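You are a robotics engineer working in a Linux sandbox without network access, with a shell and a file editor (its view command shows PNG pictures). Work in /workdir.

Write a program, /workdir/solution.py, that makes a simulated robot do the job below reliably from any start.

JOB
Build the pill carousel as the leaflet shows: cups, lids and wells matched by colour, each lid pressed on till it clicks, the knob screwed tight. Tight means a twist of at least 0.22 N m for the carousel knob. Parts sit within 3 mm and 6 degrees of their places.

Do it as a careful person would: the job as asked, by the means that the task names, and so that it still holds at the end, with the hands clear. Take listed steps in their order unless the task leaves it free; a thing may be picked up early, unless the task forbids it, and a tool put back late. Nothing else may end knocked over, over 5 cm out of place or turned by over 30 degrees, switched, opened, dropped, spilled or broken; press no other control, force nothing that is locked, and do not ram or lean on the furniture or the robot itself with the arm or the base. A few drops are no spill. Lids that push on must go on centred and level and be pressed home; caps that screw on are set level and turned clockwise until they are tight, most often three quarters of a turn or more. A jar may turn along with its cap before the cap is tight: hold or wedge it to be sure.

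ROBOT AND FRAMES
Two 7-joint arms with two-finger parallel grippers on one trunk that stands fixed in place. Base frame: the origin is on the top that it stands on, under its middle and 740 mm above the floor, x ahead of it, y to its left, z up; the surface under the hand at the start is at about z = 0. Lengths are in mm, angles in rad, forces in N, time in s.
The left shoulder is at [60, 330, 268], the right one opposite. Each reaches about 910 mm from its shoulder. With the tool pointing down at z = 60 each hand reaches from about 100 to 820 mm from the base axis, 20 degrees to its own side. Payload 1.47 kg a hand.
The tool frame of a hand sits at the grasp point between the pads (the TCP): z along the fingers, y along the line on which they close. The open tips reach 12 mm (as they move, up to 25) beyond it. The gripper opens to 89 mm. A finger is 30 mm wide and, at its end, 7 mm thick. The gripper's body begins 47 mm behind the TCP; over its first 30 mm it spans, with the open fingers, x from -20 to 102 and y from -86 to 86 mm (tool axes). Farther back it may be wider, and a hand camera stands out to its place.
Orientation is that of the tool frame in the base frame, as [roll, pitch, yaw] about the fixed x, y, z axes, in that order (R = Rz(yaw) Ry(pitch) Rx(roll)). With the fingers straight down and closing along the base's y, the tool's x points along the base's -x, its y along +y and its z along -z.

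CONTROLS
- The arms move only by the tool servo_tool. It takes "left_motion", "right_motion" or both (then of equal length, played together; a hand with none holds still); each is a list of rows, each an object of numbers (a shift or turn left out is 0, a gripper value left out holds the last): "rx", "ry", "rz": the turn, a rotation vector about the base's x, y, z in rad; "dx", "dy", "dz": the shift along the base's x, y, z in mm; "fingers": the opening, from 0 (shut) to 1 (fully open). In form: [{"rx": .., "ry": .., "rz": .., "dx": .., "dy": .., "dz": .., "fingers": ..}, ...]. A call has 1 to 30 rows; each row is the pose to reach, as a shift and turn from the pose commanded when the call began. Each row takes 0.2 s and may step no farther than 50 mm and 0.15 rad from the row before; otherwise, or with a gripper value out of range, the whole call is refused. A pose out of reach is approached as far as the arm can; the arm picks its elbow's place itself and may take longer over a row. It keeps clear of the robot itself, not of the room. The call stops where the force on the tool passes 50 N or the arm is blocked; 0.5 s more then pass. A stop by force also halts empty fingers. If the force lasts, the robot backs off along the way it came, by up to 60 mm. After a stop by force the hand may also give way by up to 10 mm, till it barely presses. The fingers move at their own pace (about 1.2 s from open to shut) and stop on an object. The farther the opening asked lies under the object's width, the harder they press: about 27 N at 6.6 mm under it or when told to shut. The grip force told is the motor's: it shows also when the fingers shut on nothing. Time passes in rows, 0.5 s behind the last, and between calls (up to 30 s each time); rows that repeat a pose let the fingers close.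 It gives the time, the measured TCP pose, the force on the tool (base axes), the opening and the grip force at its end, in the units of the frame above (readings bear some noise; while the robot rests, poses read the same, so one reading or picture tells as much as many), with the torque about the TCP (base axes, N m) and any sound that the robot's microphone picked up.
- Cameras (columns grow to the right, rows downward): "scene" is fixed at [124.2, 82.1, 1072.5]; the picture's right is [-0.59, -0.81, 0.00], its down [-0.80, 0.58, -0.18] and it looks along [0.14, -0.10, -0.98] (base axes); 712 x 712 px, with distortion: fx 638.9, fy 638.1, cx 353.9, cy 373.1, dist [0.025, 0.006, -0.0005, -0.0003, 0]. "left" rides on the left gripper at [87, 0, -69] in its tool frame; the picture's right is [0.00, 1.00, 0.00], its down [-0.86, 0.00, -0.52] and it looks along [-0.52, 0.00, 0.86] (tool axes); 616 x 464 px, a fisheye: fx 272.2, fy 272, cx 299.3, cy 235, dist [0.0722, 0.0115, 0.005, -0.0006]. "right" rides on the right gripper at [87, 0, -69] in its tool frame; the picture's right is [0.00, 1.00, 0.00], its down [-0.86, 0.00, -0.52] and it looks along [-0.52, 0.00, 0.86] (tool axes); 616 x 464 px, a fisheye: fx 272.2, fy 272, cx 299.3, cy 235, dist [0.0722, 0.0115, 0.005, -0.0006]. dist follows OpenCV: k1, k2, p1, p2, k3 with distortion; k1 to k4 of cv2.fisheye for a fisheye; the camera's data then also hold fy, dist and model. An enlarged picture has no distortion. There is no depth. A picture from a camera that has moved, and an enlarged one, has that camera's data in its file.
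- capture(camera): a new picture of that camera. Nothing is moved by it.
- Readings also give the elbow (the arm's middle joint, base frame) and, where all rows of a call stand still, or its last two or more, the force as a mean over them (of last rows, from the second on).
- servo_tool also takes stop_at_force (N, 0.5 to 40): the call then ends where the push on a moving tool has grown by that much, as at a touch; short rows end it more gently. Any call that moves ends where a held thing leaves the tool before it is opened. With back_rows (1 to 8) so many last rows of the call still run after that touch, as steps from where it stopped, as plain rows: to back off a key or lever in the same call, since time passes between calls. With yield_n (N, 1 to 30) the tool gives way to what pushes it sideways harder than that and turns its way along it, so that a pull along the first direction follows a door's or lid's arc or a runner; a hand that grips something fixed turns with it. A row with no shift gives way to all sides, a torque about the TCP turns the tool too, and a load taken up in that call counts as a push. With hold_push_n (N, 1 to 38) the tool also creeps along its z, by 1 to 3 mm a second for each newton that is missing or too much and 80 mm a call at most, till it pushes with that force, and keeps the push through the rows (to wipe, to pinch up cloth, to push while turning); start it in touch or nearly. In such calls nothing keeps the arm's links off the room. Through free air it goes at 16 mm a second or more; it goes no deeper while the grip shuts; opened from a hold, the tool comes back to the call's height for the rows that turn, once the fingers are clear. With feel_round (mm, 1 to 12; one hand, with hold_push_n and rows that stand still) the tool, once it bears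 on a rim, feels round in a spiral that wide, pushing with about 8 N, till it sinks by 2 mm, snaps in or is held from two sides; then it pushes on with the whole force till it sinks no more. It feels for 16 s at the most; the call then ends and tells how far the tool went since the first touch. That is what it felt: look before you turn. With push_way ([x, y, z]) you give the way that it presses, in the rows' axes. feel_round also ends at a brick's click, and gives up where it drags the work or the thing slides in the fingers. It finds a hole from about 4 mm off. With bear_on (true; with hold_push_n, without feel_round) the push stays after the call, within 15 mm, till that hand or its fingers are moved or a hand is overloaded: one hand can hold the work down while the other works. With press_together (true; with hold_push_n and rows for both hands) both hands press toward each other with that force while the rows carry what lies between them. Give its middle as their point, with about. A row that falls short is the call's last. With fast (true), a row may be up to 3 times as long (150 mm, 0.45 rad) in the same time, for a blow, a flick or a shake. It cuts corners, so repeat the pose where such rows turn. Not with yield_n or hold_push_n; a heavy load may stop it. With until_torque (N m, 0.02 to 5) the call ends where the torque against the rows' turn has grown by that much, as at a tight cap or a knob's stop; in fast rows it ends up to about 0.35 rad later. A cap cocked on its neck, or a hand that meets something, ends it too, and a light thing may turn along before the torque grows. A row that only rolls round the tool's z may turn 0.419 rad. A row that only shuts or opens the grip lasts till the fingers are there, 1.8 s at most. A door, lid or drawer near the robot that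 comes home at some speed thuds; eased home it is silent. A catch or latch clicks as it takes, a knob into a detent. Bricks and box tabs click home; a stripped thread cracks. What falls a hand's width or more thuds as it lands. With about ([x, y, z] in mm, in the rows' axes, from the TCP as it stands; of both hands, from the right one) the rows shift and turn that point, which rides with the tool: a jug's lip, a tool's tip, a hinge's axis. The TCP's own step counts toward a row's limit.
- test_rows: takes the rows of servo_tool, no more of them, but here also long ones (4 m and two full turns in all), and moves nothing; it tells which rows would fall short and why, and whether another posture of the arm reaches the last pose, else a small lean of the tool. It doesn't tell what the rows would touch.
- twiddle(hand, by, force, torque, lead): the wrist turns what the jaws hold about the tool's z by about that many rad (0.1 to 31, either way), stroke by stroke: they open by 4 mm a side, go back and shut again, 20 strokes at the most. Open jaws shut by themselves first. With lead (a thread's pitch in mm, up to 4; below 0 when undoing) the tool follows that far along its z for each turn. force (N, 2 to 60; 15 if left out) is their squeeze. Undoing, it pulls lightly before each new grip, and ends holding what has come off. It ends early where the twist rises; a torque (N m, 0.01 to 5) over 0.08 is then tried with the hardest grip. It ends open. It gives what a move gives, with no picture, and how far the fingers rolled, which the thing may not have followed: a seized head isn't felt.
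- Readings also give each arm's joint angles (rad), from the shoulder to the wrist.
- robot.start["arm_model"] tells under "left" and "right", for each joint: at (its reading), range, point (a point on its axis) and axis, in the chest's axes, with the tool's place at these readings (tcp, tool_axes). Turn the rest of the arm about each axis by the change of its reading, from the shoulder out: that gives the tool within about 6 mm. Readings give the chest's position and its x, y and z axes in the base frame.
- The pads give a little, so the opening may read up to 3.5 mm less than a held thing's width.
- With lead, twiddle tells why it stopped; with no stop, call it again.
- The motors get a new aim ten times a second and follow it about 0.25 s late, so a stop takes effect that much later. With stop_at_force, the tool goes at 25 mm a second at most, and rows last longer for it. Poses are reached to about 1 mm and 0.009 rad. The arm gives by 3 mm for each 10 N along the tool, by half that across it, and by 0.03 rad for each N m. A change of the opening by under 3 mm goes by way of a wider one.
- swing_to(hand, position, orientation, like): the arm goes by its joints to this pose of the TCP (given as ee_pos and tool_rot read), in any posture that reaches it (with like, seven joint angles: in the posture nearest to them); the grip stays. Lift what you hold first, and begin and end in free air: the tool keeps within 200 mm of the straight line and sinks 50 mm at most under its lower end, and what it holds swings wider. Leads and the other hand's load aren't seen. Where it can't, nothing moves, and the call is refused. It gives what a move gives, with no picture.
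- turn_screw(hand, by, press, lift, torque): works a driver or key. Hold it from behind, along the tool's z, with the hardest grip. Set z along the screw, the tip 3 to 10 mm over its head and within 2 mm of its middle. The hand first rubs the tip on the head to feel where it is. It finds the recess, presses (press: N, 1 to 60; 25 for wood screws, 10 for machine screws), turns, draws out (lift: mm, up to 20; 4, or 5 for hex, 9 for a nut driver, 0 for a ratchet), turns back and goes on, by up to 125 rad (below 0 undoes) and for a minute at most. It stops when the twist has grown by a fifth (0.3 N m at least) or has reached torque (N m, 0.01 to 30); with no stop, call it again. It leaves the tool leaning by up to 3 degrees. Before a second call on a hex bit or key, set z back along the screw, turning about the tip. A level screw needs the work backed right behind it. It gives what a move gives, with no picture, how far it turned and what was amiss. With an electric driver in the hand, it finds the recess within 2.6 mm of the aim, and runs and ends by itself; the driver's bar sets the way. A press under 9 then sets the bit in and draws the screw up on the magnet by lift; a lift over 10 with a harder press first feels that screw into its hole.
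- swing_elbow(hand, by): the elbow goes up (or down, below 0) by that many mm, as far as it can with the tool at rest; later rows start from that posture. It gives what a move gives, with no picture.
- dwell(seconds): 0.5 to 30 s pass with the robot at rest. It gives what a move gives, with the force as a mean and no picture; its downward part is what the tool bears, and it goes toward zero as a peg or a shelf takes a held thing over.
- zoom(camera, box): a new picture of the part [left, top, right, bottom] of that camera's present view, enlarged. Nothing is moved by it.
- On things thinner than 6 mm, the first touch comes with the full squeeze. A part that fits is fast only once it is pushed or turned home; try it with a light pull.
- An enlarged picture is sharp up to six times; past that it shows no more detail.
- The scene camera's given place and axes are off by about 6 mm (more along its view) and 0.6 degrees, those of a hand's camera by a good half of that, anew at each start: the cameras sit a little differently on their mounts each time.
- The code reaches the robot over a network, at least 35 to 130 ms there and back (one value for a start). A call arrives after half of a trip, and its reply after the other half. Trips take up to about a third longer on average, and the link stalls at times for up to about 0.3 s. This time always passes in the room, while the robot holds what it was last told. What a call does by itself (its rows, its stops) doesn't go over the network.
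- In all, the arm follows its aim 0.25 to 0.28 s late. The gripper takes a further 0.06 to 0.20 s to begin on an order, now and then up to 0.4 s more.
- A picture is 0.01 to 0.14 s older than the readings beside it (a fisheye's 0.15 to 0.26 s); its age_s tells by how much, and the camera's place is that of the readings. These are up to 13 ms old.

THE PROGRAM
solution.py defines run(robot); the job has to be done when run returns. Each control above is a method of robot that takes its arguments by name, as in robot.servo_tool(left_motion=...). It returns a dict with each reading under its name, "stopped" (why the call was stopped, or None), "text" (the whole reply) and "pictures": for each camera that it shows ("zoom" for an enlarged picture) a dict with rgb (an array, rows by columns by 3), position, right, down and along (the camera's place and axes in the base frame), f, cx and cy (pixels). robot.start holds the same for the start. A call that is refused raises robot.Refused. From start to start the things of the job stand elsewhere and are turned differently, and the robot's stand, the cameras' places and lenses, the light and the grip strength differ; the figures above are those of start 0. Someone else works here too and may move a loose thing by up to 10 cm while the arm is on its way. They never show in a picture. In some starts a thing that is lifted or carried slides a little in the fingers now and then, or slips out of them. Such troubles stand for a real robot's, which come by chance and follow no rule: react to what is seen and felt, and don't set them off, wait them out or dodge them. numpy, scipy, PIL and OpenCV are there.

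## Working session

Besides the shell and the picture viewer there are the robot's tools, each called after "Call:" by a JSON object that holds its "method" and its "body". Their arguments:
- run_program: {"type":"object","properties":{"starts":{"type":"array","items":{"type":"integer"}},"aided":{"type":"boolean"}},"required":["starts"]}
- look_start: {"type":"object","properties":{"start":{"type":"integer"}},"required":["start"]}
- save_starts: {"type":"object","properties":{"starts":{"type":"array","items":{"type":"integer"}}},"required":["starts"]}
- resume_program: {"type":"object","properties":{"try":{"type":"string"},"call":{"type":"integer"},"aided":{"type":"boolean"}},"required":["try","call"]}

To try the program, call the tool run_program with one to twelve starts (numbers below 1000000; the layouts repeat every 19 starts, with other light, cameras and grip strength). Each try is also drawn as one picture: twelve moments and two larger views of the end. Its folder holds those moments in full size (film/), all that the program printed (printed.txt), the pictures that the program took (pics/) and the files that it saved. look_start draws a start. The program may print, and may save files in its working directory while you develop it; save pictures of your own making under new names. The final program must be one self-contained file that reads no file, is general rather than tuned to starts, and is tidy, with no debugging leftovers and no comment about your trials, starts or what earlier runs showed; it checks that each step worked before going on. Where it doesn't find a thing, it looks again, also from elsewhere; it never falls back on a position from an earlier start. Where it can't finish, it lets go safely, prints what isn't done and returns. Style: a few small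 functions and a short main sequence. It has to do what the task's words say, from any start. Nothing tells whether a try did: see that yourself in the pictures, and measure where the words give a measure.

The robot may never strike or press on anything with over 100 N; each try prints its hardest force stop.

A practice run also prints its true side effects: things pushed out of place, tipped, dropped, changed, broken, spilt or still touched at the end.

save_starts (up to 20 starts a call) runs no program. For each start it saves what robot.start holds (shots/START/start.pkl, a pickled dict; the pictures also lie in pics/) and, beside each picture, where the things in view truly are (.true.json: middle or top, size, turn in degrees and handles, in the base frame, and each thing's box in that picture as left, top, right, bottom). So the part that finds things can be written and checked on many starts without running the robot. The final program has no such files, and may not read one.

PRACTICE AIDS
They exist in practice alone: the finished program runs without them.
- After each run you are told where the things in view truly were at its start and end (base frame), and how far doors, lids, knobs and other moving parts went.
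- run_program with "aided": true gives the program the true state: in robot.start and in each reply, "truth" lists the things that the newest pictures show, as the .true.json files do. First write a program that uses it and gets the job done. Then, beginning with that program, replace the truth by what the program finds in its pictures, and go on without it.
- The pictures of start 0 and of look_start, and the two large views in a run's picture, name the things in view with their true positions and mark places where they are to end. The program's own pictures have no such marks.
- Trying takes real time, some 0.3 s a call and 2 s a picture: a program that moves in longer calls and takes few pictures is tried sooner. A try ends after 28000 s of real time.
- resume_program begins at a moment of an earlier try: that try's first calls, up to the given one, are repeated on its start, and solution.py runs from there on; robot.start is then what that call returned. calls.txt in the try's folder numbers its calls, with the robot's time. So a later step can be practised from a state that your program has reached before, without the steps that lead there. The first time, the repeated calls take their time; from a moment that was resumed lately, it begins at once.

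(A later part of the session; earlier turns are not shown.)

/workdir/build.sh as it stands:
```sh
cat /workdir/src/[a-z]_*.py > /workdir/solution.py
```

```bash
cd /workdir; cat src/h_steps.py
```

```text
# ---------------------------------------------------------------- looking round

def look_round(hand):
    """Whole pictures from high over this arm's side of the table, the last from its resting place."""
    views = []
    for inward, reach, look in (1.0, TUCKED[0], np.pi), (0.2, 420, 1.6):
        way = hand.side * inward
        if hand.visit(hand.shoulder * (1, 1, 0) + reach * heading(way) + TUCKED[1] * UP, way - hand.side * look):
            views.append(hand.look())
    hand.retire()
    return views + [hand.look()]


def look_elsewhere(hand):
    """Whole pictures from some places, picked at random, over this arm's side of the table."""
    views = []
    for inward, reach, look in hand.job.random.uniform((-0.6, 300, -np.pi), (1.4, 480, np.pi), (6, 3)):
        if hand.visit(hand.shoulder * (1, 1, 0) + reach * heading(hand.side * inward) + 290 * UP, look):
            views.append(hand.look())
    return views


def look_at_base(hand, base):
    """Close views of the base from several sides and heights, and whole pictures from the higher ones."""
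    close, whole = [], []
    for turn, aside, height in (0, 50, 250), (1.6, -50, HOVER), (-1.0, -50, HOVER), (-2.4, 50, 220):
        yaw = bearing(hand.shoulder - base.pose[:3]) + turn
        inward = heading(bearing(hand.shoulder - base.pose[:3]))
        if any(hand.visit(base.pose[:3] + aside * heading(yaw + np.pi / 2) + nearer * inward + height * UP, yaw)
               for nearer in (0, 50, 100)):
            close.append(hand.look(base.pose[:3] + DISC_TOP * UP, 115))
            whole += [hand.look()] if height > HOVER else []
    return close, whole


def spot_base(job, views):
    """Puts the base where these whole pictures show its outline best."""
    points = grid((50, job.room.right), (job.room.back, 500), 3)
    job.base.pose[:3] = points.reshape(-1, 3)[ring_evidence(views, points, BASE_RADIUS, DISC_TOP).argmax()]


def map_table(job, views):
    """Finds the parts and the clutter in these whole pictures."""
    find_parts(views, job.parts, job.base.cylinders(), job.table_grid())
    job.room = Room(views, [job.base, *job.parts])


def review_parts(job, known):
    """Finds the other upright loose parts anew, as one may have been moved into the way of this one."""
    views = [view for hand in job.hands for view in look_round(hand) + look_elsewhere(hand)]
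    find_parts(views, [part for part in job.loose if not part.fallen and part is not known],
               job.base.cylinders() + job.room.core() + known.cylinders(), job.table_grid())


def survey(job):
    """Finds the base, calibrates both cameras on it, and maps the table."""
    views = [hand.first_view for hand in job.hands]
    for hand in job.hands:
        hand.choose_rest()
    for hand in job.hands:
        views += look_round(hand)
    job.room = Room(views, [])
    spot_base(job, views)
    map_table(job, views)
    for hand in job.hands:
        for _ in range(3):
            close, whole = look_at_base(hand, job.base)
            if calibrate(hand, close, job.base):
                break
            spot_base(job, look_round(hand))
        else:
            raise Trouble(f'the {hand.name} camera does not find the base')
        views += whole
    map_table(job, views)
    for hand in job.hands * 2:
        if any(part.pose is None for part in job.parts):
            views += look_elsewhere(hand)
            map_table(job, views)
    job.room.clutter = job.room.clutter[job.room.clutter[:, 3] > 80]   # a part that is still missing is among the low things
    for part in job.parts:
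        if part.pose is None:
            part.pose, part.fallen = search(job, part), True
            part.merit = 0  #DBG
    job.room = Room(views, job.room.things)
    job.log += [dump(view, 'survey') for view in views]  #DBG
    print('  found', ' '.join(f'{p.colour[:2]}{p.kind.name[0]}:' + (f'{p.merit:.2f}' if p.pose is not None else 'NONE') for p in job.loose))  #DBG


# ---------------------------------------------------------------- taking a part

YAWS = np.radians(np.arange(0, 360, 10))
SWIVELS = 0, 0.4, -0.4, 0.8, -0.8, 1.2, -1.2
OPENING = 14      # the open fingers are so much wider than a part
OVER_PARTS = 60   # finger tips at this height clear every loose part


def grasp_pose(kind, foot, yaw, tilt):
    """The tool's pose that grips a part standing on this foot."""
    axes = pointing_down(yaw, tilt)
    tips = foot + (kind.tips + 15 * abs(np.sin(tilt))) * UP + 18 * axes[:, 2] * (1, 1, 0)
    return tips - FINGER_TIP * axes[:, 2], axes


def way_down(hand, part, position, axes, width):
    """The cheapest clear way down to a pose of the tool at a part: its cost and the posture above; None if there is none."""
    best = None
    for swivel in SWIVELS:
        if best and best[0] < 6 * abs(swivel) - ROOMY + 2:
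            break
        high = posture(hand, np.r_[position[:2], HOVER], axes, swivel)
        if high is not None and (way := straight_way(hand, high, position)):
            room = min(hand.clearance(q, width + OPENING, part) for q in way)
            shunned = sum(np.exp(-((high - q) ** 2).sum()) for q in hand.failed) + hand.job.random.uniform(0, len(hand.failed) / 6)
            cost = 6 * abs(swivel) + 0.5 * abs(high[6]) - room + 6 * shunned
            if room > 1.5 and (best is None or cost < best[0]):
                best = cost, high
    return best


def approaches(hand, part, pose, tilt):
    """The clear ways down to a part that stands in this pose, by the index of their yaw."""
    ways = [way_down(hand, part, *grasp_pose(part.kind, pose[:3], yaw, tilt), 2 * part.kind.radius) for yaw in YAWS + pose[3]]
    return {index: way for index, way in enumerate(ways) if way}


def plan_carry(job, part, goals, tilt=0.0):
    """The cheapest carry with this tilt to one of these poses: its cost, the hand, the posture to start from, the pose."""
    plans = []
    for hand in job.hands:
        takes = approaches(hand, part, part.pose, tilt)
        effort = np.linalg.norm(part.pose[:3] - hand.shoulder) / 100 + 2 * hand.resting
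        for goal in goals if takes else ():
            puts = approaches(hand, part, goal, tilt)
            plans += [(takes[a][0] + puts[b][0] + effort, hand, takes[a][1], goal) for a, b in product(takes, puts)
                      if a == b or part.kind is not COVER or goal[2] == 0]
    return min(plans, key=lambda plan: plan[0], default=None)


def free_spots(job, part):
    """Poses on the table with room round them and in easy reach, the nearest to the part first."""
    points = grid((180, job.room.right), (520, job.base.pose[1] + 420), 25).reshape(-1, 3)
    radius = max(r for _, _, r, _ in Part(part.kind, part.colour, np.zeros(6)).cylinders())
    spots = [point for point in points if min(np.linalg.norm(point[:2] - hand.shoulder[:2]) for hand in job.hands) > 270
             and min(job.room.clearance(np.array([[*point[:2], z, radius]]), part) for z in (5, 60)) > 32]
    here = job.base.pose[:3] if part.pose is None else part.pose[:3]
    return [np.r_[spot, 0, 0, 0] for spot in sorted(spots, key=lambda spot: np.linalg.norm(spot - here))]


def find_room(job, part, planner):
    """What a planner gives; for a part that lies against something, the fingers' margins shrink till it finds a way."""
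    try:
        for job.leeway in range(0, 16, 2):
            if plan := planner():
                print('  leeway', job.leeway) if job.leeway else 0  #DBG
                return plan
    finally:
        job.leeway = 0
    raise Trouble(f'no hand can reach {part}')


def choose_carry(job, part, detour):
    """Hand, posture and goal for the next carry: to its seat if a hand can do that well, else as a detour to a free spot."""
    seat = job.base.seat(part)
    best = plan_carry(job, part, [seat])
    if detour and (best is None or best[0] > 0):
        spots = [spot for spot in free_spots(job, part)[:24:6] if plan_carry(job, replace(part, pose=spot), [seat])]
        for tilt in 0, -0.25, 0.25, -0.45, 0.45, -0.6, 0.6, -0.75, 0.75:
            plan, penalty = plan_carry(job, part, spots, tilt), 6 + 10 * abs(tilt)
            if plan and (best is None or plan[0] + penalty < best[0]):
                best = plan[0] + penalty, *plan[1:]
            if best and best[0] < 0:
                break
    return best and best[1:]


def sight(hand, part, radius):
    """Measures a part's pose anew from close by."""
    view = hand.look(part.pose[:3] + part.kind.height * UP / 2, radius)
    hand.job.log.append(dump(view, 'take', part, part.pose))  #DBG
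    part.pose = part.locate(view)
    if part.pose is None:
        raise Trouble(f'{part} is not where it was')
    return view


def descend(hand, position, **options):
    if hand.move(position, step=4, stop_at_force=5, **options)['stopped'] or np.linalg.norm(hand.position - position) > 3.5:
        raise Trouble('the fingers did not get down')


def pick_up(hand, part, position, grip):
    """Lowers the open fingers to a position, takes the part in this grip and lifts it."""
    for over in part.kind.height - part.kind.tips + 4, 0:
        descend(hand, position + over * UP)
    hand.move(gap=0)
    hand.held, hand.grip = part, replace(grip, foot=grip.foot + (position - hand.position) @ hand.axes * (1, 0, 1))
    print(f'{hand.job.reply["time"]:.0f} take', part, hand.name, part.pose, getattr(part, 'note', ''), 'tilt %.2f' % np.arcsin(hand.axes[2, 0]), 'gap', hand.gap, 'grip', hand.grip)  #DBG
    part.pose = None
    hand.check_held()
    hand.lift()


def take(job, part, detour):
    """Picks an upright part up; gives the hand, and the pose to bring it to: its seat or a free spot."""
    hand, above, goal = find_room(job, part, lambda: choose_carry(job, part, detour))
    hand.travel(above)
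    if part.kind is COVER:
        view = sight(hand, part, 105)
        part.pose[3] = part.notch(view, part.pose)
        hand, above, goal = find_room(job, part, lambda: choose_carry(job, part, detour))
        hand.travel(above)
    axes = hand.commanded[1]
    yaw, tilt = bearing(-axes[:, 0]), np.arcsin(axes[2, 0])
    position, _ = grasp_pose(part.kind, part.pose[:3], yaw, tilt)
    descend(hand, position + (OVER_PARTS - part.kind.tips) * UP, gap=2 * part.kind.radius + OPENING, pause=2)
    sight(hand, part, 40)
    position, _ = grasp_pose(part.kind, part.pose[:3], yaw, tilt)
    pick_up(hand, part, position, Grip((part.pose[:3] - position) @ axes, part.pose[3] - yaw, tilt, 2 * part.kind.radius))
    return hand, goal


def postures_over(hand, part, grip, goal, yaws=YAWS):
    """The postures from which a part in this grip can be lowered to a goal, with one of these yaws; best first."""
    ways = [way_down(hand, part, goal[:3] - axes @ grip.foot, axes, grip.width) for axes in (pointing_down(yaw - grip.yaw, grip.tilt) for yaw in yaws)]
    return [q for _, q in sorted(filter(None, ways), key=lambda way: way[0] + 0.5 * abs(way[1][6] - hand.joints[6]))][:6]


def let_go(hand):
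    hand.held = None
    hand.move(gap=hand.gap + 13, pause=2)
    hand.lift()


def set_down(hand, spots, yaws=YAWS):
    """Sets the held part on the first of these free spots of the table that the hand can reach."""
    part = hand.held
    spot, postures = next(((spot, ways) for spot in spots if (ways := postures_over(hand, part, hand.grip, spot, yaws))), (None, []))
    hand.travel(*postures)
    position = spot[:3] - hand.axes @ hand.grip.foot
    hand.move(position + 20 * UP)
    hand.move(position - 8 * UP, step=2, stop_at_force=3)
    part.pose = np.r_[spot[:3], hand.yaw + hand.grip.yaw, 0, 0]
    let_go(hand)


def empty_hands(job):
    """Raises the hands; what one still holds is set down on the table."""
    for hand in job.hands:
        if hand.held:
            hand.lift()
            set_down(hand, free_spots(job, hand.held)[::3])
        elif hand.position[2] < HOVER - 5:
            let_go(hand)


# ---------------------------------------------------------------- fitting a part

def look_for_base(job, hand):
    """Locates the base from where the hand is; gives the view."""
    for view in (hand.look(job.base.pose[:3] + 35 * UP, radius) for radius in (112, 260)):
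        pose = job.base.locate(view)
        job.log.append(dump(view, 'base', None, job.base.pose, len(job.base.fitted)))  #DBG
        if pose is not None:
            job.base.pose = pose
            return view
    raise Trouble('the base is not in sight')


def held_pose(hand):
    """The pose of the part in the hand, checked by sight."""
    part = hand.held
    expected = np.r_[hand.position + hand.axes @ hand.grip.foot, hand.yaw + hand.grip.yaw, 0, 0]
    view = hand.look(expected[:3] + part.kind.height * UP / 2, 100 if part.kind is COVER else 38)
    hand.job.log.append(dump(view, 'held', part, expected))  #DBG
    shape = part.outline((4.5, COVER_RADIUS, FAR)) if part.kind is COVER else part.outline()
    pose, share = max((fit_outline(view, shape, expected, [0, 1, 2], reaches) for reaches in ((1, 1, 1), (2, 1.5, 1.2, 1.2))),
                      key=lambda fit: fit[1] - 0.03 * np.linalg.norm(fit[0] - expected))
    print('     held %.2f' % share, (pose[:3] - expected[:3]) @ hand.axes)  #DBG
    if share < 0.55 or np.linalg.norm(pose - expected) > 2.2:
        raise Trouble(f'{part} has slid in the fingers')
    return np.r_[pose[:2], expected[2:]] if part.kind in (CUP, LID) else expected


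def aim(job, hand):
    """Goes over the held part's seat and measures both; gives the tool's pose that has the part seated."""
    part, base = hand.held, job.base
    for _ in range(3):
        planned = base.seat(part)
        hand.travel(*postures_over(hand, part, hand.grip, planned, [planned[3]] if part.kind is COVER else YAWS + hand.grip.yaw))
        view = look_for_base(job, hand)
        seat = base.seat(part)
        if np.linalg.norm(seat[:2] - planned[:2]) < 10 and abs(wrap(seat[3] - planned[3])) < 0.1:
            break
    if part.kind is LID:
        seat[:2] += fit_outline(view, outline(base.rim(part.colour)), base.pose, [0, 1], (1.5, 1))[0][:2] - base.pose[:2]
    print('     base', base.pose[[0, 1, 3]], base.note)  #DBG
    pose = held_pose(hand)
    turn = turn_z(wrap(seat[3] - pose[3]) * (part.kind is COVER))
    return seat[:3] - turn @ (pose[:3] - hand.position), pointing_down(bearing(-turn @ hand.axes[:, 0]))


def insert(job, hand):
    """Lowers the held part into or onto its seat; a lid is pressed till it clicks."""
    part, kind = hand.held, hand.held.kind
    position, axes = aim(job, hand)
    hand.move(position + (kind.entry - kind.seat + 15) * UP, axes, step=20)
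    position, heard = position + kind.thread * UP, ''
    for beyond, force in [(6, 15), (10, 20), (14, 25)] if kind is LID else [(7, 4)] * 3:
        heard += hand.move(position - beyond * UP, step=2, stop_at_force=force)['text']
        print('     in', hand.position - position, hand.reading('wrist_force'), 'snap' in heard)  #DBG
        if hand.position[2] - position[2] > (1 if kind.thread else 1.5):
            heard += hand.move(pause=8, hold_push_n=10, feel_round=3)['text']
            print('     felt', hand.position - position, hand.reading('wrist_force'))  #DBG
            position[:2] = hand.position[:2]
        elif kind is not LID or 'snap' in heard:
            return
    raise Trouble(f'{part} does not go home')


def check_seated(job, hand, part):
    """Looks whether the part that was let go sits in its place; if not, it counts as loose again."""
    view = look_for_base(job, hand)
    seat = job.base.seat(part)
    _, share = fit_outline(view, outline(job.base.rim(part.colour)), job.base.pose, [0, 1], (2, 1.2))
    twist = wrap(part.notch(view, seat) - seat[3]) if part.kind is COVER else 0
    print('     seated %.2f' % share, 'notch %.1f' % np.degrees(twist) if twist else '')  #DBG
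    if share < 0.3 or abs(twist) > np.radians(3.5):
        job.base.fitted.remove(part)
        part.pose = seat
        raise Trouble(f'{part} does not sit right')
```

```bash
cd /workdir; cat src/i_fall.py src/k_knob.py src/m_main.py src/z_exp.py
```

```text
# ---------------------------------------------------------------- a part that has fallen or was moved

NEUTRALS = {'grey': (-9, 0.3), 'white': (-0.6, 9), 'black': (-9, -0.3)}   # their range of brightness against the table


def body(kind):
    """Radius and height of the cylinder that makes a part's silhouette."""
    return (COVER_RADIUS, 4.5) if kind is COVER else (kind.radius, kind.height)


def half_height(radius, height, lean):
    """How high the middle of a leaning cylinder is over its lowest point."""
    return radius * abs(np.sin(lean)) + height / 2 * abs(np.cos(lean))


def lean_pose(middle, height, lean, toward):
    """The pose of a part with this middle, its top leaning toward a bearing."""
    axis = np.sin(lean) * heading(toward) + np.cos(lean) * UP
    return np.r_[middle - height / 2 * axis, toward, lean * heading(toward + np.pi / 2)[:2]]


def contour(view, middle, axis, radius, height):
    """Points round the silhouettes that cylinders, given as rows of middles and axes, have in a view."""
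    half, side = np.linspace(0, np.pi, 14), np.linspace(1, -1, 6)[1:-1]
    angle, level = np.r_[half, [np.pi] * 4, half + np.pi, [0] * 4], np.r_[[1] * 14, side, [-1] * 14, -side]
    axis = axis * np.sign(((view.eye - middle) * axis).sum(1, keepdims=True))
    across = np.cross(axis, middle - view.eye)
    across /= np.linalg.norm(across, axis=1, keepdims=True) + 1e-9
    weights = np.c_[radius * np.cos(angle), radius * np.sin(angle), level * height / 2]
    return middle[:, None] + weights @ np.stack([across, np.cross(across, axis), axis], 1)


def likeness(job, view, part):
    """For each pixel: 1 where it looks like the part and no known thing explains that, -1 on bare table."""
    table, seen = view.table() > 0, (tint(view.rgb) - view.hand.white)[..., None, :]
    palette = np.array([SHADES[colour][:2] for colour in COLOURS] + [view.hand.table_tint - view.hand.white])
    strength = ((seen * palette).sum(-1) / (palette ** 2).sum(-1)).clip(0.7, 1.2)
    nearest = np.linalg.norm(seen - strength[..., None] * palette, axis=-1).argmin(-1)
    own, alike = nearest == COLOURS.index('grey' if part.colour in NEUTRALS else part.colour), [part.colour]
    other = np.where(table, -1, -0.3)
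    if part.colour in NEUTRALS:
        light = np.log((view.rgb.mean(-1) + 1) / view.table_light())
        other[light < -0.4] = 0   # their shaded sides take on the table's tint
        own &= (light > NEUTRALS[part.colour][0]) & (light < NEUTRALS[part.colour][1])
        if part.kind is KNOB:
            own, table = own | (light < -1.3), table & (light > -1.3)
        alike = [] if part.kind is KNOB else NEUTRALS
    result = np.where(own & ~table, 1, other) * view.unhidden
    for x, y, radius, top in (c for thing in job.room.things if thing is not part for c in thing.cylinders(alike)):
        if radius != BASE_RADIUS or part.colour == 'white':
            pixels = view.pixels(contour(view, np.array([[x, y, top / 2]]), UP[None], radius + 2, top + 2)).clip(-1e4, 1e4)
            result[(cv2.fillPoly(np.uint8(0 * table), pixels.astype(np.int32), 1) > 0) & (result > -1)] = 0
    return result.astype(np.float32)


def likely_places(job, views, part):
    """Points at which these whole pictures show a patch of the part's look and size, best first."""
    points, (radius, height) = job.table_grid()[::2, ::2], body(part.kind)
    size = np.sqrt(radius * max(radius, height / 2)) / 4   # in steps of the grid
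    allowed = np.ones(points.shape[:2], bool)
    for x, y, r, _ in [*job.room.core(), *FIXTURES]:
        allowed &= np.hypot(points[..., 0] - x, points[..., 1] - y) > r + 10
    images, places = [likeness(job, view, part) for view in views], []
    for level in 12, 40, 70:
        total, weights = 0, 0.3
        for view, image in zip(views, images):
            patch, seen = (view.sample(points + level * UP, layer) for layer in (image.clip(0), np.float32(image != 0)))
            inner, outer, seen = (cv2.GaussianBlur(layer, (0, 0), k * size) for layer, k in ((patch, 0.5), (patch, 2), (seen, 0.5)))
            weight = seen * (300 / np.linalg.norm(points - view.eye, axis=-1).clip(300)) ** 3
            total, weights = total + weight * (inner - outer) / (seen + 0.1), weights + weight
        over_base = np.linalg.norm(points - job.base.pose[:3], axis=-1) < BASE_RADIUS + radius
        places += peaks(total / weights * (allowed & (over_base | (level < 20))), points + level * UP, 0.12)
    print('  places', [(round(float(s), 2), p) for s, p in sorted(places, key=lambda place: -place[0])[:4]])  #DBG
    return [point for _, point in sorted(places, key=lambda place: -place[0])]


def views_round(job, place, radius):
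    """Yields enlarged pictures of a place, each from another side."""
    taken = []
    for hand in sorted(job.hands, key=lambda hand: np.linalg.norm(place - hand.shoulder) + 150 * hand.resting):
        for yaw in hand.yaw + np.radians([0, 120, -120, 150, -150, 90, -90, 180, 60, -60, 30, -30]):
            if all(abs(wrap(yaw - other)) > 1.4 for other in taken) and any(
                    hand.visit(place * (1, 1, 0.5) - back * heading(yaw) + (HOVER + 10) * UP, yaw) for back in (60, 10, 120, -50, 180)):
                taken.append(yaw)
                yield hand.look(place, radius)


def edge_images(view):
    """A close view's edges, as two layers each: sharp, and with a wide halo that leads a search to them."""
    edge = edge_field(cv2.resize(view.rgb, None, fx=0.25, fy=0.25, interpolation=cv2.INTER_AREA))
    sharp = np.float32(np.dstack([edge.real, edge.imag]))
    return [cv2.resize(image, view.rgb.shape[1::-1]) * view.unhidden[..., None] for image in (sharp, 2 * cv2.GaussianBlur(sharp, (0, 0), 3))]


def edge_support(view, edges, loops):
    """For each closed row of points: how much of it lies along these edges (up to 1)."""
    step = (view.pixels(np.roll(loops, 1, 1)) - view.pixels(np.roll(loops, -1, 1))) @ (1, -1j) + 1e-9
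    return ((view.sample(loops, edges) @ (1, 1j) * step.conj() ** 2).real / abs(step)).sum(1) / abs(step).sum(1)


def hollow_evidence(views, kind, pose):
    """Above 0 if the views show an opening, and so uneven light, in the end that this pose has on top; below if not."""
    disc = grid((-21, -21), (21, 21), 1)
    disc, top, evidence = disc[np.linalg.norm(disc, axis=-1) < kind.radius - 2] + kind.height * UP, placed(kind.height * UP, pose), 0
    for view in views:
        light = np.log(view.sample(placed(disc, pose)[None])[0].mean(-1) + 4)
        uneven = np.std(light - disc @ np.linalg.lstsq(disc, light, rcond=None)[0])
        facing = (view.eye - top) @ (top - pose[:3]) / kind.height / np.linalg.norm(view.eye - top)
        evidence += max(facing - 0.1, 0) * (min(uneven, 0.2) - 0.09)
    print('     hollow %.3f' % evidence)  #DBG
    return evidence


def fit_silhouette(job, views, part, place):
    """The part's pose in these close views of a place, standing, lying or anyhow; None if it is not there."""
    radius, height = body(part.kind)
    images = [(view, cv2.GaussianBlur(likeness(job, view, part), (0, 0), 4), *edge_images(view)) for view in views]

    def middle(x, y, lift, lean, toward):
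        return np.stack([x, y, lift + half_height(radius, height, lean)], -1)

    def evidence(values):
        """For columns of values: the likeness inside and round the silhouettes, and their support by sharp and wide edges."""
        centre, axis = middle(*values), np.sin(values[3])[:, None] * heading(values[4]) + np.cos(values[3])[:, None] * UP
        rows = []
        for view, colour, *edges in images:
            loop, inner, core, outer = (contour(view, centre, axis, k * radius + more, k * height + 2 * more)
                                        for k, more in ((1, 0), (1, -2), (0.5, 0), (1, 4)))
            rows.append([view.sample(np.hstack([inner, core[:, ::2]]), colour).mean(1), view.sample(outer, colour).clip(0).mean(1),
                         *(edge_support(view, image, loop) for image in edges)])
        return np.mean(rows, axis=0)

    reach = [(place[k] - 30 - radius / 3, place[k] + 30 + radius / 3) for k in (0, 1)]
    attitudes = [(1, (0, 0), (0, 0), (0, 0)), (0.93, (0, 70), (0, 0.7 if part.kind is COVER else np.pi / 2), (-4, 4))]
    attitudes += [(1, (0, 0), (np.pi / 2, np.pi / 2), (-2, 2))] * (part.kind is not COVER)
    fits = [(weight, differential_evolution(lambda values: -np.dot((0.7, -0.4, 1, 1), evidence(values)), reach + bounds, strategy='rand1bin', seed=0,
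                                            popsize=30, maxiter=150, tol=0.003, polish=False, vectorized=True, updating='deferred'))
            for weight, *bounds in attitudes]
    values = min(fits, key=lambda fit: fit[0] * fit[1].fun)[1].x
    inside, beside, support, _ = evidence(values[:, None])[:, 0]
    print('  silhouette', part, len(views), values, np.array([-fit.fun for _, fit in fits]), 'inside %.2f beside %.2f support %.2f' % (inside, beside, support))  #DBG
    if support + (inside - beside) / 2 < 0.7 or inside < -0.05:
        return None
    poses = [lean_pose(middle(*values), height, *way) for way in (values[3:], (np.pi - values[3], np.pi + values[4]))]
    pose = poses[int(part.kind.hollow * np.subtract(*(hollow_evidence(views, part.kind, pose) for pose in poses)) < 0)]
    return pose if pose[4:].any() or part.colour_error(views, pose[:3]) < 1 else None


def inspect(job, part, place):
    """Looks at a place from all round; gives the part's pose there, or None."""
    views = list(islice(views_round(job, place, 40 + body(part.kind)[0]), 3))
    job.log += [dict(dump(view, 'inspect', part, place), things=things_now(job)) for view in views]  #DBG
    pose = fit_silhouette(job, views, part, place) if len(views) > 1 else None
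    return None if pose is None or any(np.hypot(x - pose[0], y - pose[1]) < 10 for x, y, *_ in job.room.core()) else pose


def on_its_seat(job, part):
    """The pose of a part that has dropped onto its seat; None if it is not there."""
    seated = replace(part, pose=job.base.seat(part) + np.r_[part.kind.thread * UP, 0, 0, 0])
    view = next(views_round(job, seated.pose[:3], 60), None)
    return view and seated.locate(view)


def search(job, part):
    """Looks for a part from where the hands are, on its seat, and then from elsewhere; gives its pose."""
    views, tried = [hand.look() for hand in job.hands if not hand.resting], []
    if (pose := on_its_seat(job, part)) is not None:
        print('  on its seat', part, pose)  #DBG
        return pose
    for more in chain([[]] if views else [], (look(hand) for look in (look_round, look_elsewhere) for hand in job.hands)):
        views += more
        job.log += [dict(dump(view, 'search', part), things=things_now(job)) for view in views if not hasattr(view, 'logged') and not setattr(view, 'logged', 1)]  #DBG
        for place in likely_places(job, views, part)[:4]:
            if all(np.linalg.norm((place - other)[:2]) > 25 for other in tried):
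                tried.append(place)
                if (pose := inspect(job, part, place)) is not None:
                    return pose
    raise Trouble(f'{part} is not to be found')


def pinch(job, kind, line, stances):
    """A place for a part's middle, in the tool's axes, at which the pads cover enough of a line through it; None if none.

    In each stance, a tilt of the tool and a lean of the part, the finger tips stay over the part's lowest point."""
    x, z = np.mgrid[-30:31:2, 0:40:1].reshape(2, -1)
    along = np.linspace(-line, line, int(2 * np.linalg.norm(line)))
    covered = ((abs(x + along[:, :1]) < 13) & (abs(z + along[:, 2:] - 10) < 13)).sum(0).clip(0, 22)
    for tilt, lean in stances:
        tips = half_height(kind.radius, kind.height, lean) - x * np.sin(tilt) - 15 * abs(np.sin(tilt)) - (FINGER_TIP - z) * np.cos(tilt)
        covered *= tips > 2 + 5 * (kind is COVER)
    merit = covered - 0.05 * np.hypot(x, z - 15) + job.random.uniform(0, 99 * job.leeway, len(x))
    best = (merit * (covered > 6)).argmax()
    return np.array([x[best], 0, z[best]]) if covered[best] > 6 else None


def grips(job, part, new_lean):
    """The best grips with which a part can be given a new lean, each as hand, posture above, position and grip."""
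    kind, axis, lean = part.kind, placed(UP, part.pose) - part.pose[:3], np.linalg.norm(part.pose[4:])
    middle, holds, plans = part.pose[:3] + kind.height / 2 * axis, [], []
    for yaw in part.pose[3] + YAWS[::3]:
        sideways = axis @ heading(yaw + np.pi / 2)
        if abs(sideways) < 0.15:   # across the part
            holds += [(yaw, wrap(new - np.arctan2(axis @ heading(yaw), axis[2])), np.pi * (new < 0), axis * kind.height / 2, 2 * kind.radius)
                      for new in {new_lean, -new_lean}]
        elif abs(sideways) > 0.99 and new_lean == np.pi / 2:   # from end to end
            holds.append((yaw, 0, np.sign(sideways) * np.pi / 2, heading(yaw) * kind.radius / 3, kind.height))
    for hand, (yaw, turn, own_yaw, line, width), tilt in product(job.hands, holds, np.arange(-0.7, 1.15, 0.1)):
        axes, new_tilt = pointing_down(yaw, tilt), tilt + turn
        offset = pinch(job, kind, line @ axes, [(tilt, lean), (new_tilt, new_lean)]) if -0.75 < new_tilt < 1.15 else None
        if offset is not None and (way := way_down(hand, part, middle - axes @ offset, axes, width)):
            foot = offset - half_height(kind.radius, kind.height, new_lean) * pointing_down(0, new_tilt)[2]
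            plans.append((way[0] + 4 * (tilt ** 2 + new_tilt ** 2), hand, way[1], middle - axes @ offset, Grip(foot, own_yaw, new_tilt, width)))
    return [plan[1:] for plan in sorted(plans, key=lambda plan: plan[0])[:8]]


def plan_righting(job, part, spots):
    """A grip, spot and yaws for setting a part down a quarter turn nearer to upright, or so nearly that it settles."""
    tipping = np.arctan2(part.kind.radius, part.kind.height / 2)
    lean, slack = (0, tipping / 2) if np.linalg.norm(part.pose[4:]) < 2.2 else (np.pi / 2, (np.pi / 2 - tipping) / 2)
    return next(((*plan, spot, YAWS) for new_lean in (lean, lean + slack) for plan in grips(job, part, new_lean)
                 for spot in spots if postures_over(plan[0], part, plan[3], spot)), None)


def plan_shift(job, part, spots):
    """A grip, spot and yaw for laying a part down as it is, but where it can be righted."""
    lean = np.pi / 2 if np.linalg.norm(part.pose[4:]) < 2.2 else np.pi
    middle, plans = half_height(part.kind.radius, part.kind.height, lean) * UP, grips(job, part, lean)
    for spot, yaw in product(spots, job.random.permutation(YAWS[::4])):
        plan = next((plan for plan in plans if postures_over(plan[0], part, plan[3], spot, [yaw])), None)
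        if plan and plan_righting(job, replace(part, pose=lean_pose(spot[:3] + middle, part.kind.height, lean, yaw)), spots):
            return *plan, spot, [yaw]
    return None


def turn_over(job, part):
    """Brings a fallen part nearer to upright; where no hand can do that, it is first laid where one can."""
    spots = [spot for spot in free_spots(job, part) if np.linalg.norm(spot[:2] - part.pose[:2]) > 50][:40:10]
    hand, above, position, grip, spot, yaws = find_room(job, part, lambda: plan_righting(job, part, spots) or plan_shift(job, part, spots))
    print('  turn', part, hand.name, part.pose, grip, 'shift' if len(yaws) == 1 else '', spot[:2])  #DBG
    hand.travel(above)
    hand.move(gap=grip.width + OPENING, pause=2)
    pick_up(hand, part, position, grip)
    set_down(hand, [spot, *spots], yaws)


def recover(job, part):
    """Finds a part that is not where it was, and stands it upright if it has fallen over."""
    for _ in range(5):
        seen = None if part.pose is None else inspect(job, part, part.pose[:3] + 15 * UP)
        part.fallen, part.pose = True, None
        part.pose = search(job, part) if seen is None else seen
        if not part.pose[4:].any():
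            part.fallen = False
            return
        turn_over(job, part)
    raise Trouble(f'{part} does not stand upright')


# ---------------------------------------------------------------- the knob

def hold_base(job, hand):
    """Presses the base's rim onto the table with the shut finger tips, between two wells; gives the way back."""
    plans = []
    for index, swivel, tilt in product(range(8), np.linspace(-1.4, 1.4, 15), (-0.65, -0.55, -0.8)):
        outward = heading(job.base.pose[3] + (index + 0.5) * np.pi / 4)
        axes = pointing_down(bearing(-outward), tilt)
        touch = job.base.pose[:3] + 100 * outward + DISC_TOP * UP - axes @ (15, 0, FINGER_TIP)
        high = posture(hand, touch - 140 * axes[:, 2], axes, swivel)
        if high is not None and (way := straight_way(hand, high, touch)):
            room = min(hand.clearance(q, 0, job.base) for q in way)
            cost = 3 * abs(swivel) + 30 * abs(tilt + 0.65) + abs(way[-1][4]) + abs(way[-1][5] - 0.6) - room
            plans += [(cost, high)] * int(room > 4)
    hand.move(gap=0)
    hand.travel(*[high for _, high in sorted(plans, key=lambda plan: plan[0])][:8])
    away, along = hand.commanded[0], hand.commanded[1][:, 2]
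    hand.move(away + 60 * along, step=20)
    for goal, must_touch in (away + 136 * along, False), (away + 136 * along - 8 * UP, True):
        if bool(hand.move(goal, step=4, stop_at_force=5)['stopped']) != must_touch:
            hand.move(away, step=20)
            raise Trouble(f'the {hand.name} hand does not find the rim of the base')
    hand.move(pause=8, hold_push_n=15, push_way=[0, 0, -1], bear_on=True)
    print('  holding', len(plans), np.arcsin(hand.axes[2, 0]), hand.position - (away + 140 * along), hand.reading('wrist_force'))  #DBG
    return away


def twiddle(hand, angle, torque):
    """Screws the knob by up to this angle; gives how far the fingers rolled and whether the twist reached the torque."""
    rolled, way = 0, np.sign(angle)
    for _ in range(8):
        reply = hand.job.call('twiddle', hand=hand.name, by=way * min(abs(angle) - rolled, 31), force=20, torque=torque, lead=way * PITCH)
        hand.commanded = hand.position, hand.axes
        rolled += abs(reply['fingers rolled'])
        if reply['stopped'] or rolled > abs(angle) - 0.3:
            break
    return rolled, 'torque asked' in str(reply['stopped'])


def screw_tight(job, hand):
    """Turns the knob down the post till it is tight, while the other hand keeps the base from turning."""
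    knob, turns = hand.held, 2 * np.pi * KNOB.thread / PITCH
    rest, hand.rest, away = hand.rest, hand.joints, None   # this hand stays while the other comes and goes
    try:
        with suppress(Trouble):
            away = hold_base(job, hand.other)
        hand.held = None
        rolled, reached = twiddle(hand, 1.35 * turns, 0.3)
        print('  rolled', rolled, reached, away is not None, hand.position)  #DBG
        if not reached or rolled < 0.7 * turns:
            twiddle(hand, -rolled - 6, 1)
            hand.move(gap=0)
            hand.held = knob
            raise Trouble(f'{knob} does not run down its thread')
        twiddle(hand, 0.5, 0.42)
    finally:
        hand.rest = hand.joints
        if away is not None:
            hand.other.move(away, step=20)
        with suppress(Trouble):
            hand.other.retire()
        hand.rest = rest


# ---------------------------------------------------------------- the whole job

GIVE_UP = 10   # failures with one part


def attempt(job, part):
    """Brings a part to its seat, by way of a free spot if one grip does not do."""
    if part.pose is None or part.fallen:
        recover(job, part)
    hand, goal = take(job, part, detour=True)
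    if goal[2] == 0:
        set_down(hand, [goal])
        hand, _ = take(job, part, detour=False)
    insert(job, hand)
    if part.kind is KNOB:
        screw_tight(job, hand)
    job.base.fitted.append(part)
    let_go(hand)
    if part.kind in (CUP, SLEEVE, COVER):
        check_seated(job, hand, part)


def fit(job, part):
    """Makes attempts at a part, each from other postures than those that failed, till it is in its place."""
    for hand in job.hands:
        hand.failed = []
    for failures in range(GIVE_UP):
        try:
            empty_hands(job)
            if failures in (3, 6):
                review_parts(job, part)
            attempt(job, part)
        except Trouble as trouble:
            print('AGAIN', trouble)  #DBG
            reason = trouble
            for hand in job.hands:
                hand.failed.append(hand.goal)
        if part in job.base.fitted:
            return
    raise Trouble(f'{part} could not be fitted: {reason}')


def stand_clear(job):
    """Lets go of everything and draws both hands back."""
    for step in [lambda: empty_hands(job)] * 2 + [hand.retire for hand in job.hands] * 2:
        with suppress(Trouble):
            step()


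def run(robot):
    job = Job(robot)
    try:
        survey(job)
        for part in job.parts:
            fit(job, part)
    except Trouble as trouble:
        print(f'Stopped, as {trouble}. Not fitted:', ', '.join(map(str, job.loose)))
    stand_clear(job)
def dump(v, tag, part=None, pose=None, fitted=None):
    return dict(tag=tag, hand=v.hand.name, tcp=v.tcp, axes=v.axes, gap=v.gap, lens=v.lens, part=part and (part.kind.name, part.colour), pose=None if pose is None else pose.copy(), fitted=fitted)


def things_now(job):
    return job.base.pose.copy(), len(job.base.fitted), [None if p.pose is None else p.pose.copy() for p in job.parts], job.room.back, job.room.right, job.room.clutter


def save_state(job, name):
    index = {id(p): k for k, p in enumerate(job.parts)}
    print('-- call', job.calls, 'state', name)
    pickle.dump(dict(calls=job.calls, reply={k: v for k, v in job.reply.items() if k != 'pictures'}, base=job.base.pose, fitted=[index[id(p)] for p in job.base.fitted], poses=[p.pose for p in job.parts],
                     room=(job.room.back, job.room.right, job.room.clutter),
                     hands=[(h.mount, h.white, h.rest, None, h.commanded, h.held and index[id(h.held)]) for h in job.hands]), open(f'state_{name}.pkl', 'wb'))


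def load_state(robot, folder, name):
    class Proxy:
        start = pickle.load(open(f'/workdir/runs/{folder}/views.pkl', 'rb'))['start']
        def __getattr__(self, what): return getattr(robot, what)
    job, S = Job(Proxy()), pickle.load(open(f'/workdir/runs/{folder}/state_{name}.pkl', 'rb'))
    job.reply, job.calls, job.base.pose, job.base.fitted, job.settled = S['reply'], S['calls'], S['base'], [job.parts[k] for k in S['fitted']], False
    for p, pose in zip(job.parts, S['poses']): p.pose = pose
    job.room.back, job.room.right, job.room.clutter = S['room']
    job.room.things = [job.base, *job.parts]
    for h, (h.mount, h.white, h.rest, h.grip, h.commanded, held) in zip(job.hands, S['hands']): h.held = None if held is None else job.parts[held]
    return job


RESUME = None


def run(robot):
    t0 = time.time()
    job = load_state(robot, *RESUME) if RESUME else Job(robot)
    try:
        if not RESUME:
            survey(job)
        for part in job.loose:
            save_state(job, len(job.base.fitted))
            fit(job, part)
        save_state(job, 19)
    except Trouble as trouble:
        print('TROUBLE', trouble)
    finally:
        stand_clear(job)
        print('\n' * 3000 + 'END', job.reply['time'], time.time() - t0, len(job.base.fitted))
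        pickle.dump(dict(start=job.robot.start, views=job.log, moves=job.moves, mounts={h.name: (h.mount, h.white) for h in job.hands}, base=job.base.pose), open('views.pkl', 'wb'))
```

```bash
cd /workdir; cat off.py; cat t41.py; cat t43.py; cat t40.py; cat ed.py; cat brief.sh
```

```text
# offline helpers
import glob, types, pickle, numpy as np, geo
from PIL import Image
SRC=''.join(open(f).read() for f in sorted(glob.glob('/workdir/src/[a-y]_*.py')))
exec(compile(SRC,'all','exec'))
class FakeRobot:
    class Refused(Exception): pass
    def __init__(s,st): s.start=st
def load_run(path):
    D=pickle.load(open(path+'/views.pkl','rb')); job=Job(FakeRobot(D['start'])); H={h.name:h for h in job.hands}; V=[]
    for d in D['views']:
        v=View(H[d['hand']],d['lens']); v.tcp,v.axes,v.gap,v.tag=d['tcp'],d['axes'],d['gap'],d['tag']; V.append(v)
    return job,V
def save(ims,cols,name='v/a.png',scale=1):
    ims=[np.clip(i,0,255).astype(np.uint8) for i in ims]; h=max(i.shape[0] for i in ims); w=max(i.shape[1] for i in ims)
    M=np.zeros((h*((len(ims)+cols-1)//cols),w*cols,3),np.uint8)
    for k,i in enumerate(ims): M[k//cols*h:k//cols*h+i.shape[0],k%cols*w:k%cols*w+i.shape[1]]=i if i.ndim==3 else i[...,None]
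    Image.fromarray(cv2.resize(M,None,fx=scale,fy=scale,interpolation=cv2.INTER_AREA)).save(name)
def show_room(room):
    im=np.zeros((580,1000,3),np.uint8)
    for x,y,r,t in room.clutter: cv2.circle(im,(int((1000-y)/2),int((1000-x)/2)),4,[int(c) for c in cv2.applyColorMap(np.uint8([[t*0.85]]),cv2.COLORMAP_JET)[0,0,::-1]],-1)
    for x,y,r,t in [c for p in room.things for c in p.cylinders()]+FIXTURES: cv2.circle(im,(int((1000-y)/2),int((1000-x)/2)),int(r/2),(255,255,255),1)
    cv2.line(im,(int((1000-room.right)/2),0),(int((1000-room.right)/2),600),(255,255,255)); cv2.line(im,(0,int((1000-room.back)/2)),(1000,int((1000-room.back)/2)),(255,255,255))
    return im
class KinRobot(FakeRobot):
    def __init__(s,st): s.start=st; s.r=dict(st); s.log=[]
    def swing_to(s,hand,position,orientation,like):
        s.r=dict(s.r); s.r[hand+'_ee_pos']=position; s.r[hand+'_tool_rot']=orientation; s.r[hand+'_joint angles']=like; s.log.append((hand,np.round(position))); return s.r
    def dwell(s,seconds): return s.r
def calibrated(s):
    path,mounts,pose=pickle.load(open('cal.pkl','rb'))[s]; job,V=load_run(path)
    for h,m in zip(job.hands[::-1],mounts): h.mount=m
    base=Base(); base.pose=pose
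    return job,[h.first_view for h in job.hands]+[v for v in V if v.tag=='survey'],base
KINDS=dict(cup=CUP,lid=LID,sleeve=SLEEVE,cover=COVER,knob=KNOB)
def load_log(path):
    D=pickle.load(open(path+'/views.pkl','rb')); job=Job(FakeRobot(D['start'])); H={h.name:h for h in job.hands}; V=[]
    for n,(m,w) in D['mounts'].items(): H[n].mount,H[n].white=m,w
    job.base.pose=D['base']; job.D=D
    for d in D['views']:
        v=View(H[d['hand']],d['lens']); v.tcp,v.axes,v.gap,v.tag=d['tcp'],d['axes'],d['gap'],d['tag']; v.pose=d['pose']; v.fitted=d['fitted']
        v.part=d['part'] and Part(KINDS[d['part'][0]],d['part'][1]); V.append(v)
    return job,V
def draw(view,shape,pose,size=400,gain=1.5,reach=None):
    im=np.clip(view.lens['rgb']*gain,0,255).astype(np.uint8); k=size/max(im.shape[:2]); im=cv2.resize(im,None,fx=k,fy=k,interpolation=cv2.INTER_AREA if k<1 else cv2.INTER_CUBIC)
    points,outward,side=shape; here=placed(points,pose); facing=((placed(points+outward,pose)-here)*(here-view.eye)).sum(1)
    for p in view.pixels(here[facing*side>=0]):
        x,y=((p+0.5)*k-0.5).round().astype(int)
        if 0<=x<im.shape[1] and 0<=y<im.shape[0]: im[y,x]=(0,255,255)
    return im
exec(open('/workdir/src/z_exp.py').read().split('RESUME = None')[0])
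def state(folder,name): return load_state(FakeRobot(None),folder,name)

def load_fall(path):
    job,V=load_log(path)
    for v,d in zip(V,job.D['views']): v.things=d.get('things'); v.truth=d.get('truth')
    return job,V
def set_things(job,v):
    job.base.pose,n,poses,job.room.back,job.room.right,job.room.clutter=v.things
    job.base.fitted=job.parts[:n]
    for p,pose in zip(job.parts,poses): p.pose=pose
    job.room.things=[job.base,*job.parts]
    return next(p for p in job.parts if p.kind is v.part.kind and p.colour==v.part.colour)
def groups(V):
    G=[]
    for v in V:
        if v.tag=='inspect':
            if G and G[-1][-1].things is not None and np.allclose(G[-1][-1].pose,v.pose) and len(G[-1])<3 and G[-1][-1] is prev: G[-1].append(v)
            else: G.append([v])
        prev=v
    return G
def like_im(job,v,part,size=300):
    L=likeness(job,v,part); im=np.zeros(L.shape+(3,)); im[L>0.5]=(255,255,255); im[L<-0.5]=(120,80,0); im[(L<0)&(L>-0.5)]=(0,0,160)
    k=size/max(L.shape); return cv2.resize(im,None,fx=k,fy=k,interpolation=cv2.INTER_AREA)
def pic(v,size=300,gain=1.5):
    k=size/max(v.rgb.shape[:2]); return cv2.resize(np.clip(v.lens['rgb']*gain,0,255),None,fx=k,fy=k,interpolation=cv2.INTER_AREA)
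import json
def file_view(hand,path,mount):
    L=json.load(open(path+'.json')); L['rgb']=np.array(Image.open(path+'.png').convert('RGB'))
    v=View(hand,L); cam=Rotation.from_matrix(np.c_[L['right'],L['down'],L['along']]).as_matrix()
    v.axes=cam@Rotation.from_rotvec(mount[3:]).as_matrix().T; v.tcp=np.array(L['position'])-v.axes@mount[:3]; return v
def calib_views(run):
    """the close views of each hand in the survey"""
    D=pickle.load(open(run+'/views.pkl','rb')); job=Job(FakeRobot(D['start'])); R,L=job.hands
    files=sorted(f[:-5] for f in glob.glob(run+'/pics/*.json')); first=next(i for i,f in enumerate(files) if f.endswith('zoom')); out={R:[],L:[]}; hand=R; whole=0
    for i,f in enumerate(files[first:first+13],first):
        if f.endswith('zoom'):
            if files[i+1].endswith('left'): hand=L
            out[hand].append(file_view(hand,f,hand.mount))
        elif f.endswith('left'):
            whole+=1
            if whole==2: break
    return job,out,D
from off import *
job=state('040_start64',18); job.robot=KinRobot(job.robot.start); job.robot.r.update(job.reply)
R,L=job.hands; p=job.loose[0]; print(p.pose,R.joints,L.joints,R.rest,L.rest)
L.retire()
def terms(h,q,gap=None):
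    balls, others = h.balls(q, gap), h.other.balls(h.other.rest)
    c = ball_distance(balls[33:], np.r_[balls[:3], others[:3]]) - 22
    balls[:33, 3] += 8; body = balls[6:][balls[6:, 3] > 10]
    return np.array([job.room.clearance(balls[6:]),(body[:, 2] - body[:, 3]).min() - 3,ball_distance(balls[27:], balls[:12]) + 2, ball_distance(balls[18:27], balls[:9]) + 4,ball_distance(balls, others) - 5,c])
hand,q,goal=find_room(job,p,lambda:choose_carry(job,p,True)); print(hand.name,q,goal,joint_frames(hand,q)[-1],hand.gap)
for w in np.linspace(hand.joints,q,12): print(joint_frames(hand,w)[-1][1],terms(hand,w))
def worst(h,q):
    b=h.balls(q); b[:33,3]+=8; b=b[6:]; T=np.vstack([job.room.clutter,FIXTURES,*(c for t in job.room.things for c in t.cylinders())])
    beside = np.linalg.norm(b[:, None, :2] - T[:, :2], axis=-1) - T[:, 2]; above = b[:, 2:3] - T[:, 3]
    A=np.hypot(beside.clip(0), above.clip(0)) + np.maximum(beside, above).clip(None, 0)-b[:,3:]
    i,j=np.unravel_index(A.argmin(),A.shape); print(i+6,b[i],T[j],A.min(),'wall',(b[:,1]-job.room.right-b[:,3]).min(),job.room.right)
for w in np.linspace(hand.joints,q,12)[-3:]: worst(hand,w)
save([show_room(job.room)],1)
from off import *
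import sys,io,contextlib,off
runs=sorted(glob.glob('runs/038_*')+glob.glob('runs/040_*'))[int(sys.argv[1])::2]
rng=np.random.default_rng(0)
for run in runs:
    job,V,D=calib_views(run); row=run[5:]
    b=D['base'] if '69' not in run else np.array([317,-178,0,0,0,0.])
    if 'state_0.pkl' in __import__('os').listdir(run): b=pickle.load(open(run+'/state_0.pkl','rb'))['base']
    for h in job.hands:
        given=h.mount.copy(); res=[]
        for k in range(3):
            h.mount=given+(k>0)*rng.normal(0,1,6)*np.repeat([4,0.007],3); job.base.pose=np.r_[b[:2]+rng.normal(0,4,2),0,0,0,0]
            with contextlib.redirect_stdout(io.StringIO()) as s: ok=calibrate(h,V[h],job.base)
            d=(h.mount-D['mounts'][h.name][0]); sh=s.getvalue().split('[')[-1].strip(']\n').split()
            res.append('%s%.1f/%.1f/%s'%('' if ok else 'FAIL',np.linalg.norm(d[:3]),1000*np.linalg.norm(d[3:]),min(sh) if sh else '-'))
        row+=' %s%d '%(h.name[0],len(V[h]))+' '.join(res)
    print(row,flush=True)
# carry planner on all logged layouts: the parts that are hard to take
from off import *
import sys,time,os
runs={}
for path in sorted(glob.glob('runs/029_*')+glob.glob('runs/033_*')+glob.glob('runs/038_*')+glob.glob('runs/02[0-8]_*')[::-1]):
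    s=int(path.split('start')[1])%19
    if os.path.exists(path+'/state_0.pkl') and os.path.exists(path+'/views.pkl'): runs[s]=path
for s,path in sorted(runs.items())[int(sys.argv[1])::2]:
    job=state(path[5:],0); job.robot=KinRobot(job.robot.start)
    t=time.time(); out=''
    for p in list(job.loose):
        near=min(np.linalg.norm((p.pose[:3]-h.shoulder)[:2]) for h in job.hands)
        if near<190:
            plan=None
            for job.leeway in range(0,16,2):
                plan=choose_carry(job,p,True)
                if plan: break
            if plan is None: out+=f' {p.colour[:2]}{p.kind.name[0]}@{near:.0f}:NONE'
            else:
                hand,q,goal=plan; tilt=np.arcsin(joint_frames(hand,q)[-1][0][2,0]); c=plan_carry(job,p,[goal],tilt)[0]
                out+=f' {p.colour[:2]}{p.kind.name[0]}@{near:.0f}:{hand.name[0]}{c:.0f}'+('' if goal[2] else f'/{tilt:.2f}')+(f' L{job.leeway}' if job.leeway else '')
            job.leeway=0
        p.pose=None; job.base.fitted.append(p)
    print(s,path[5:],'%.0fs'%(time.time()-t),out,flush=True)
def sub(f,a,b,n=1):
    f='/workdir/src/'+f
    s=open(f).read(); assert s.count(a)>=1,(f,a); open(f,'w').write(s.replace(a,b) if n==0 else s.replace(a,b,n))
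def between(f,a,b,new):
    f='/workdir/src/'+f
    s=open(f).read(); i=s.index(a); j=len(s) if b is None else s.index(b,i+1); open(f,'w').write(s[:i]+new+s[j:])
grep -v '^$' runs/$1/printed.txt | grep -vE "^     (base|held|in|seated)|mount|^  found" | sed "s/array//g;s/np.float64//g;s/'name': //;s/'centre': //;s/, 'foot_top_z'.*//;s/  */ /g;s/\([0-9]\.[0-9][0-9]\)[0-9]*/\1/g" | cut -c1-${2:-150}
```

```bash
cd /workdir; export OMP_NUM_THREADS=1; cat t44.py; cat t42.py; grep -v '^$' runs/040_start69/printed.txt | head -40 | cut -c1-220; cat summ.sh; cat mkexp.sh
```

```text
from off import *
import io,contextlib
for run in ('040_start63','040_start67','040_start72','040_start74','038_start50'):
    job,V=load_log('runs/'+run); job2,C,D=calib_views('runs/'+run); b=pickle.load(open('runs/'+run+'/state_0.pkl','rb'))['base']
    for h,h2 in zip(job.hands,job2.hands):
        given=h2.mount.copy(); job2.base.pose=b.copy()
        with contextlib.redirect_stdout(io.StringIO()): calibrate(h2,C[h2],job2.base)
        A,B=[],[]
        for v in V:
            if v.tag=='base' and v.hand is h and v.fitted<9:
                job.base.fitted=job.parts[:v.fitted]; job.base.pose=v.pose; a=job.base.locate(v)
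                L=v.lens; cam=Rotation.from_matrix(np.c_[L['right'],L['down'],L['along']]).as_matrix()
                v.axes=cam@Rotation.from_rotvec(given[3:]).as_matrix().T; v.tcp=np.array(L['position'])-v.axes@given[:3]; v.hand=h2
                c=job.base.locate(v)
                if a is not None and c is not None: A.append(a[[0,1,3]]*(1,1,100)); B.append(c[[0,1,3]]*(1,1,100))
        if len(A)>4: print(run,h.name,len(A),'tool',np.std(A,0),np.mean(A,0)-b[[0,1,3]]*(1,1,100),'picture',np.std(B,0),np.mean(B,0)-job2.base.pose[[0,1,3]]*(1,1,100))
from off import *
job,V,D=calib_views('runs/040_start69'); R,L=job.hands; print(len(V[R]),len(V[L]))
job.base.pose[:2]=317,-178
print(calibrate(R,V[R],job.base))
ims=[]
for v in V[L]:
    p=job.base.locate(v,free=(0,1,2,3)); print(p,job.base.note); ims.append(draw(v,job.base.outline(),p,size=600,gain=2))
print(calibrate(L,V[L],job.base))
ims+=[draw(v,job.base.outline(),job.base.pose,size=600,gain=2) for v in V[L]]
save(ims,3)
  mount right [-4.13  3.67  6.85 -4.13 -1.71 -8.18] [ 316.62 -177.53    0.      3.1     0.      0.  ] [0.78 0.86 0.73 0.86]
  mount left [ -6.3   -1.86   6.79  -4.02  -0.17 -17.96] [ 318.82 -176.93    0.      3.12    0.      0.  ] [0.8  0.23 0.78]
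TROUBLE the left camera does not find the base
END 144.4 158.36638736724854 0
# usage: summ.sh RUNPREFIX
for d in $(ls -d runs/$1_start* | sort -V); do echo "== $d $(tail -1 $d/printed.txt)"; grep -E "AGAIN|TROUBLE|heard|search|rolled [0-9]|left the|Traceback|Error|holding|NONE" $d/printed.txt | cut -c1-170 | uniq -c | head -${2:-24}; done
# usage: mkexp.sh folder state expfile
sh build.sh; echo "RESUME = ('$1', $2)" >> solution.py; [ -n "$3" ] && cat $3 >> solution.py; python -c "import ast;ast.parse(open('solution.py').read());print('ok')"
```

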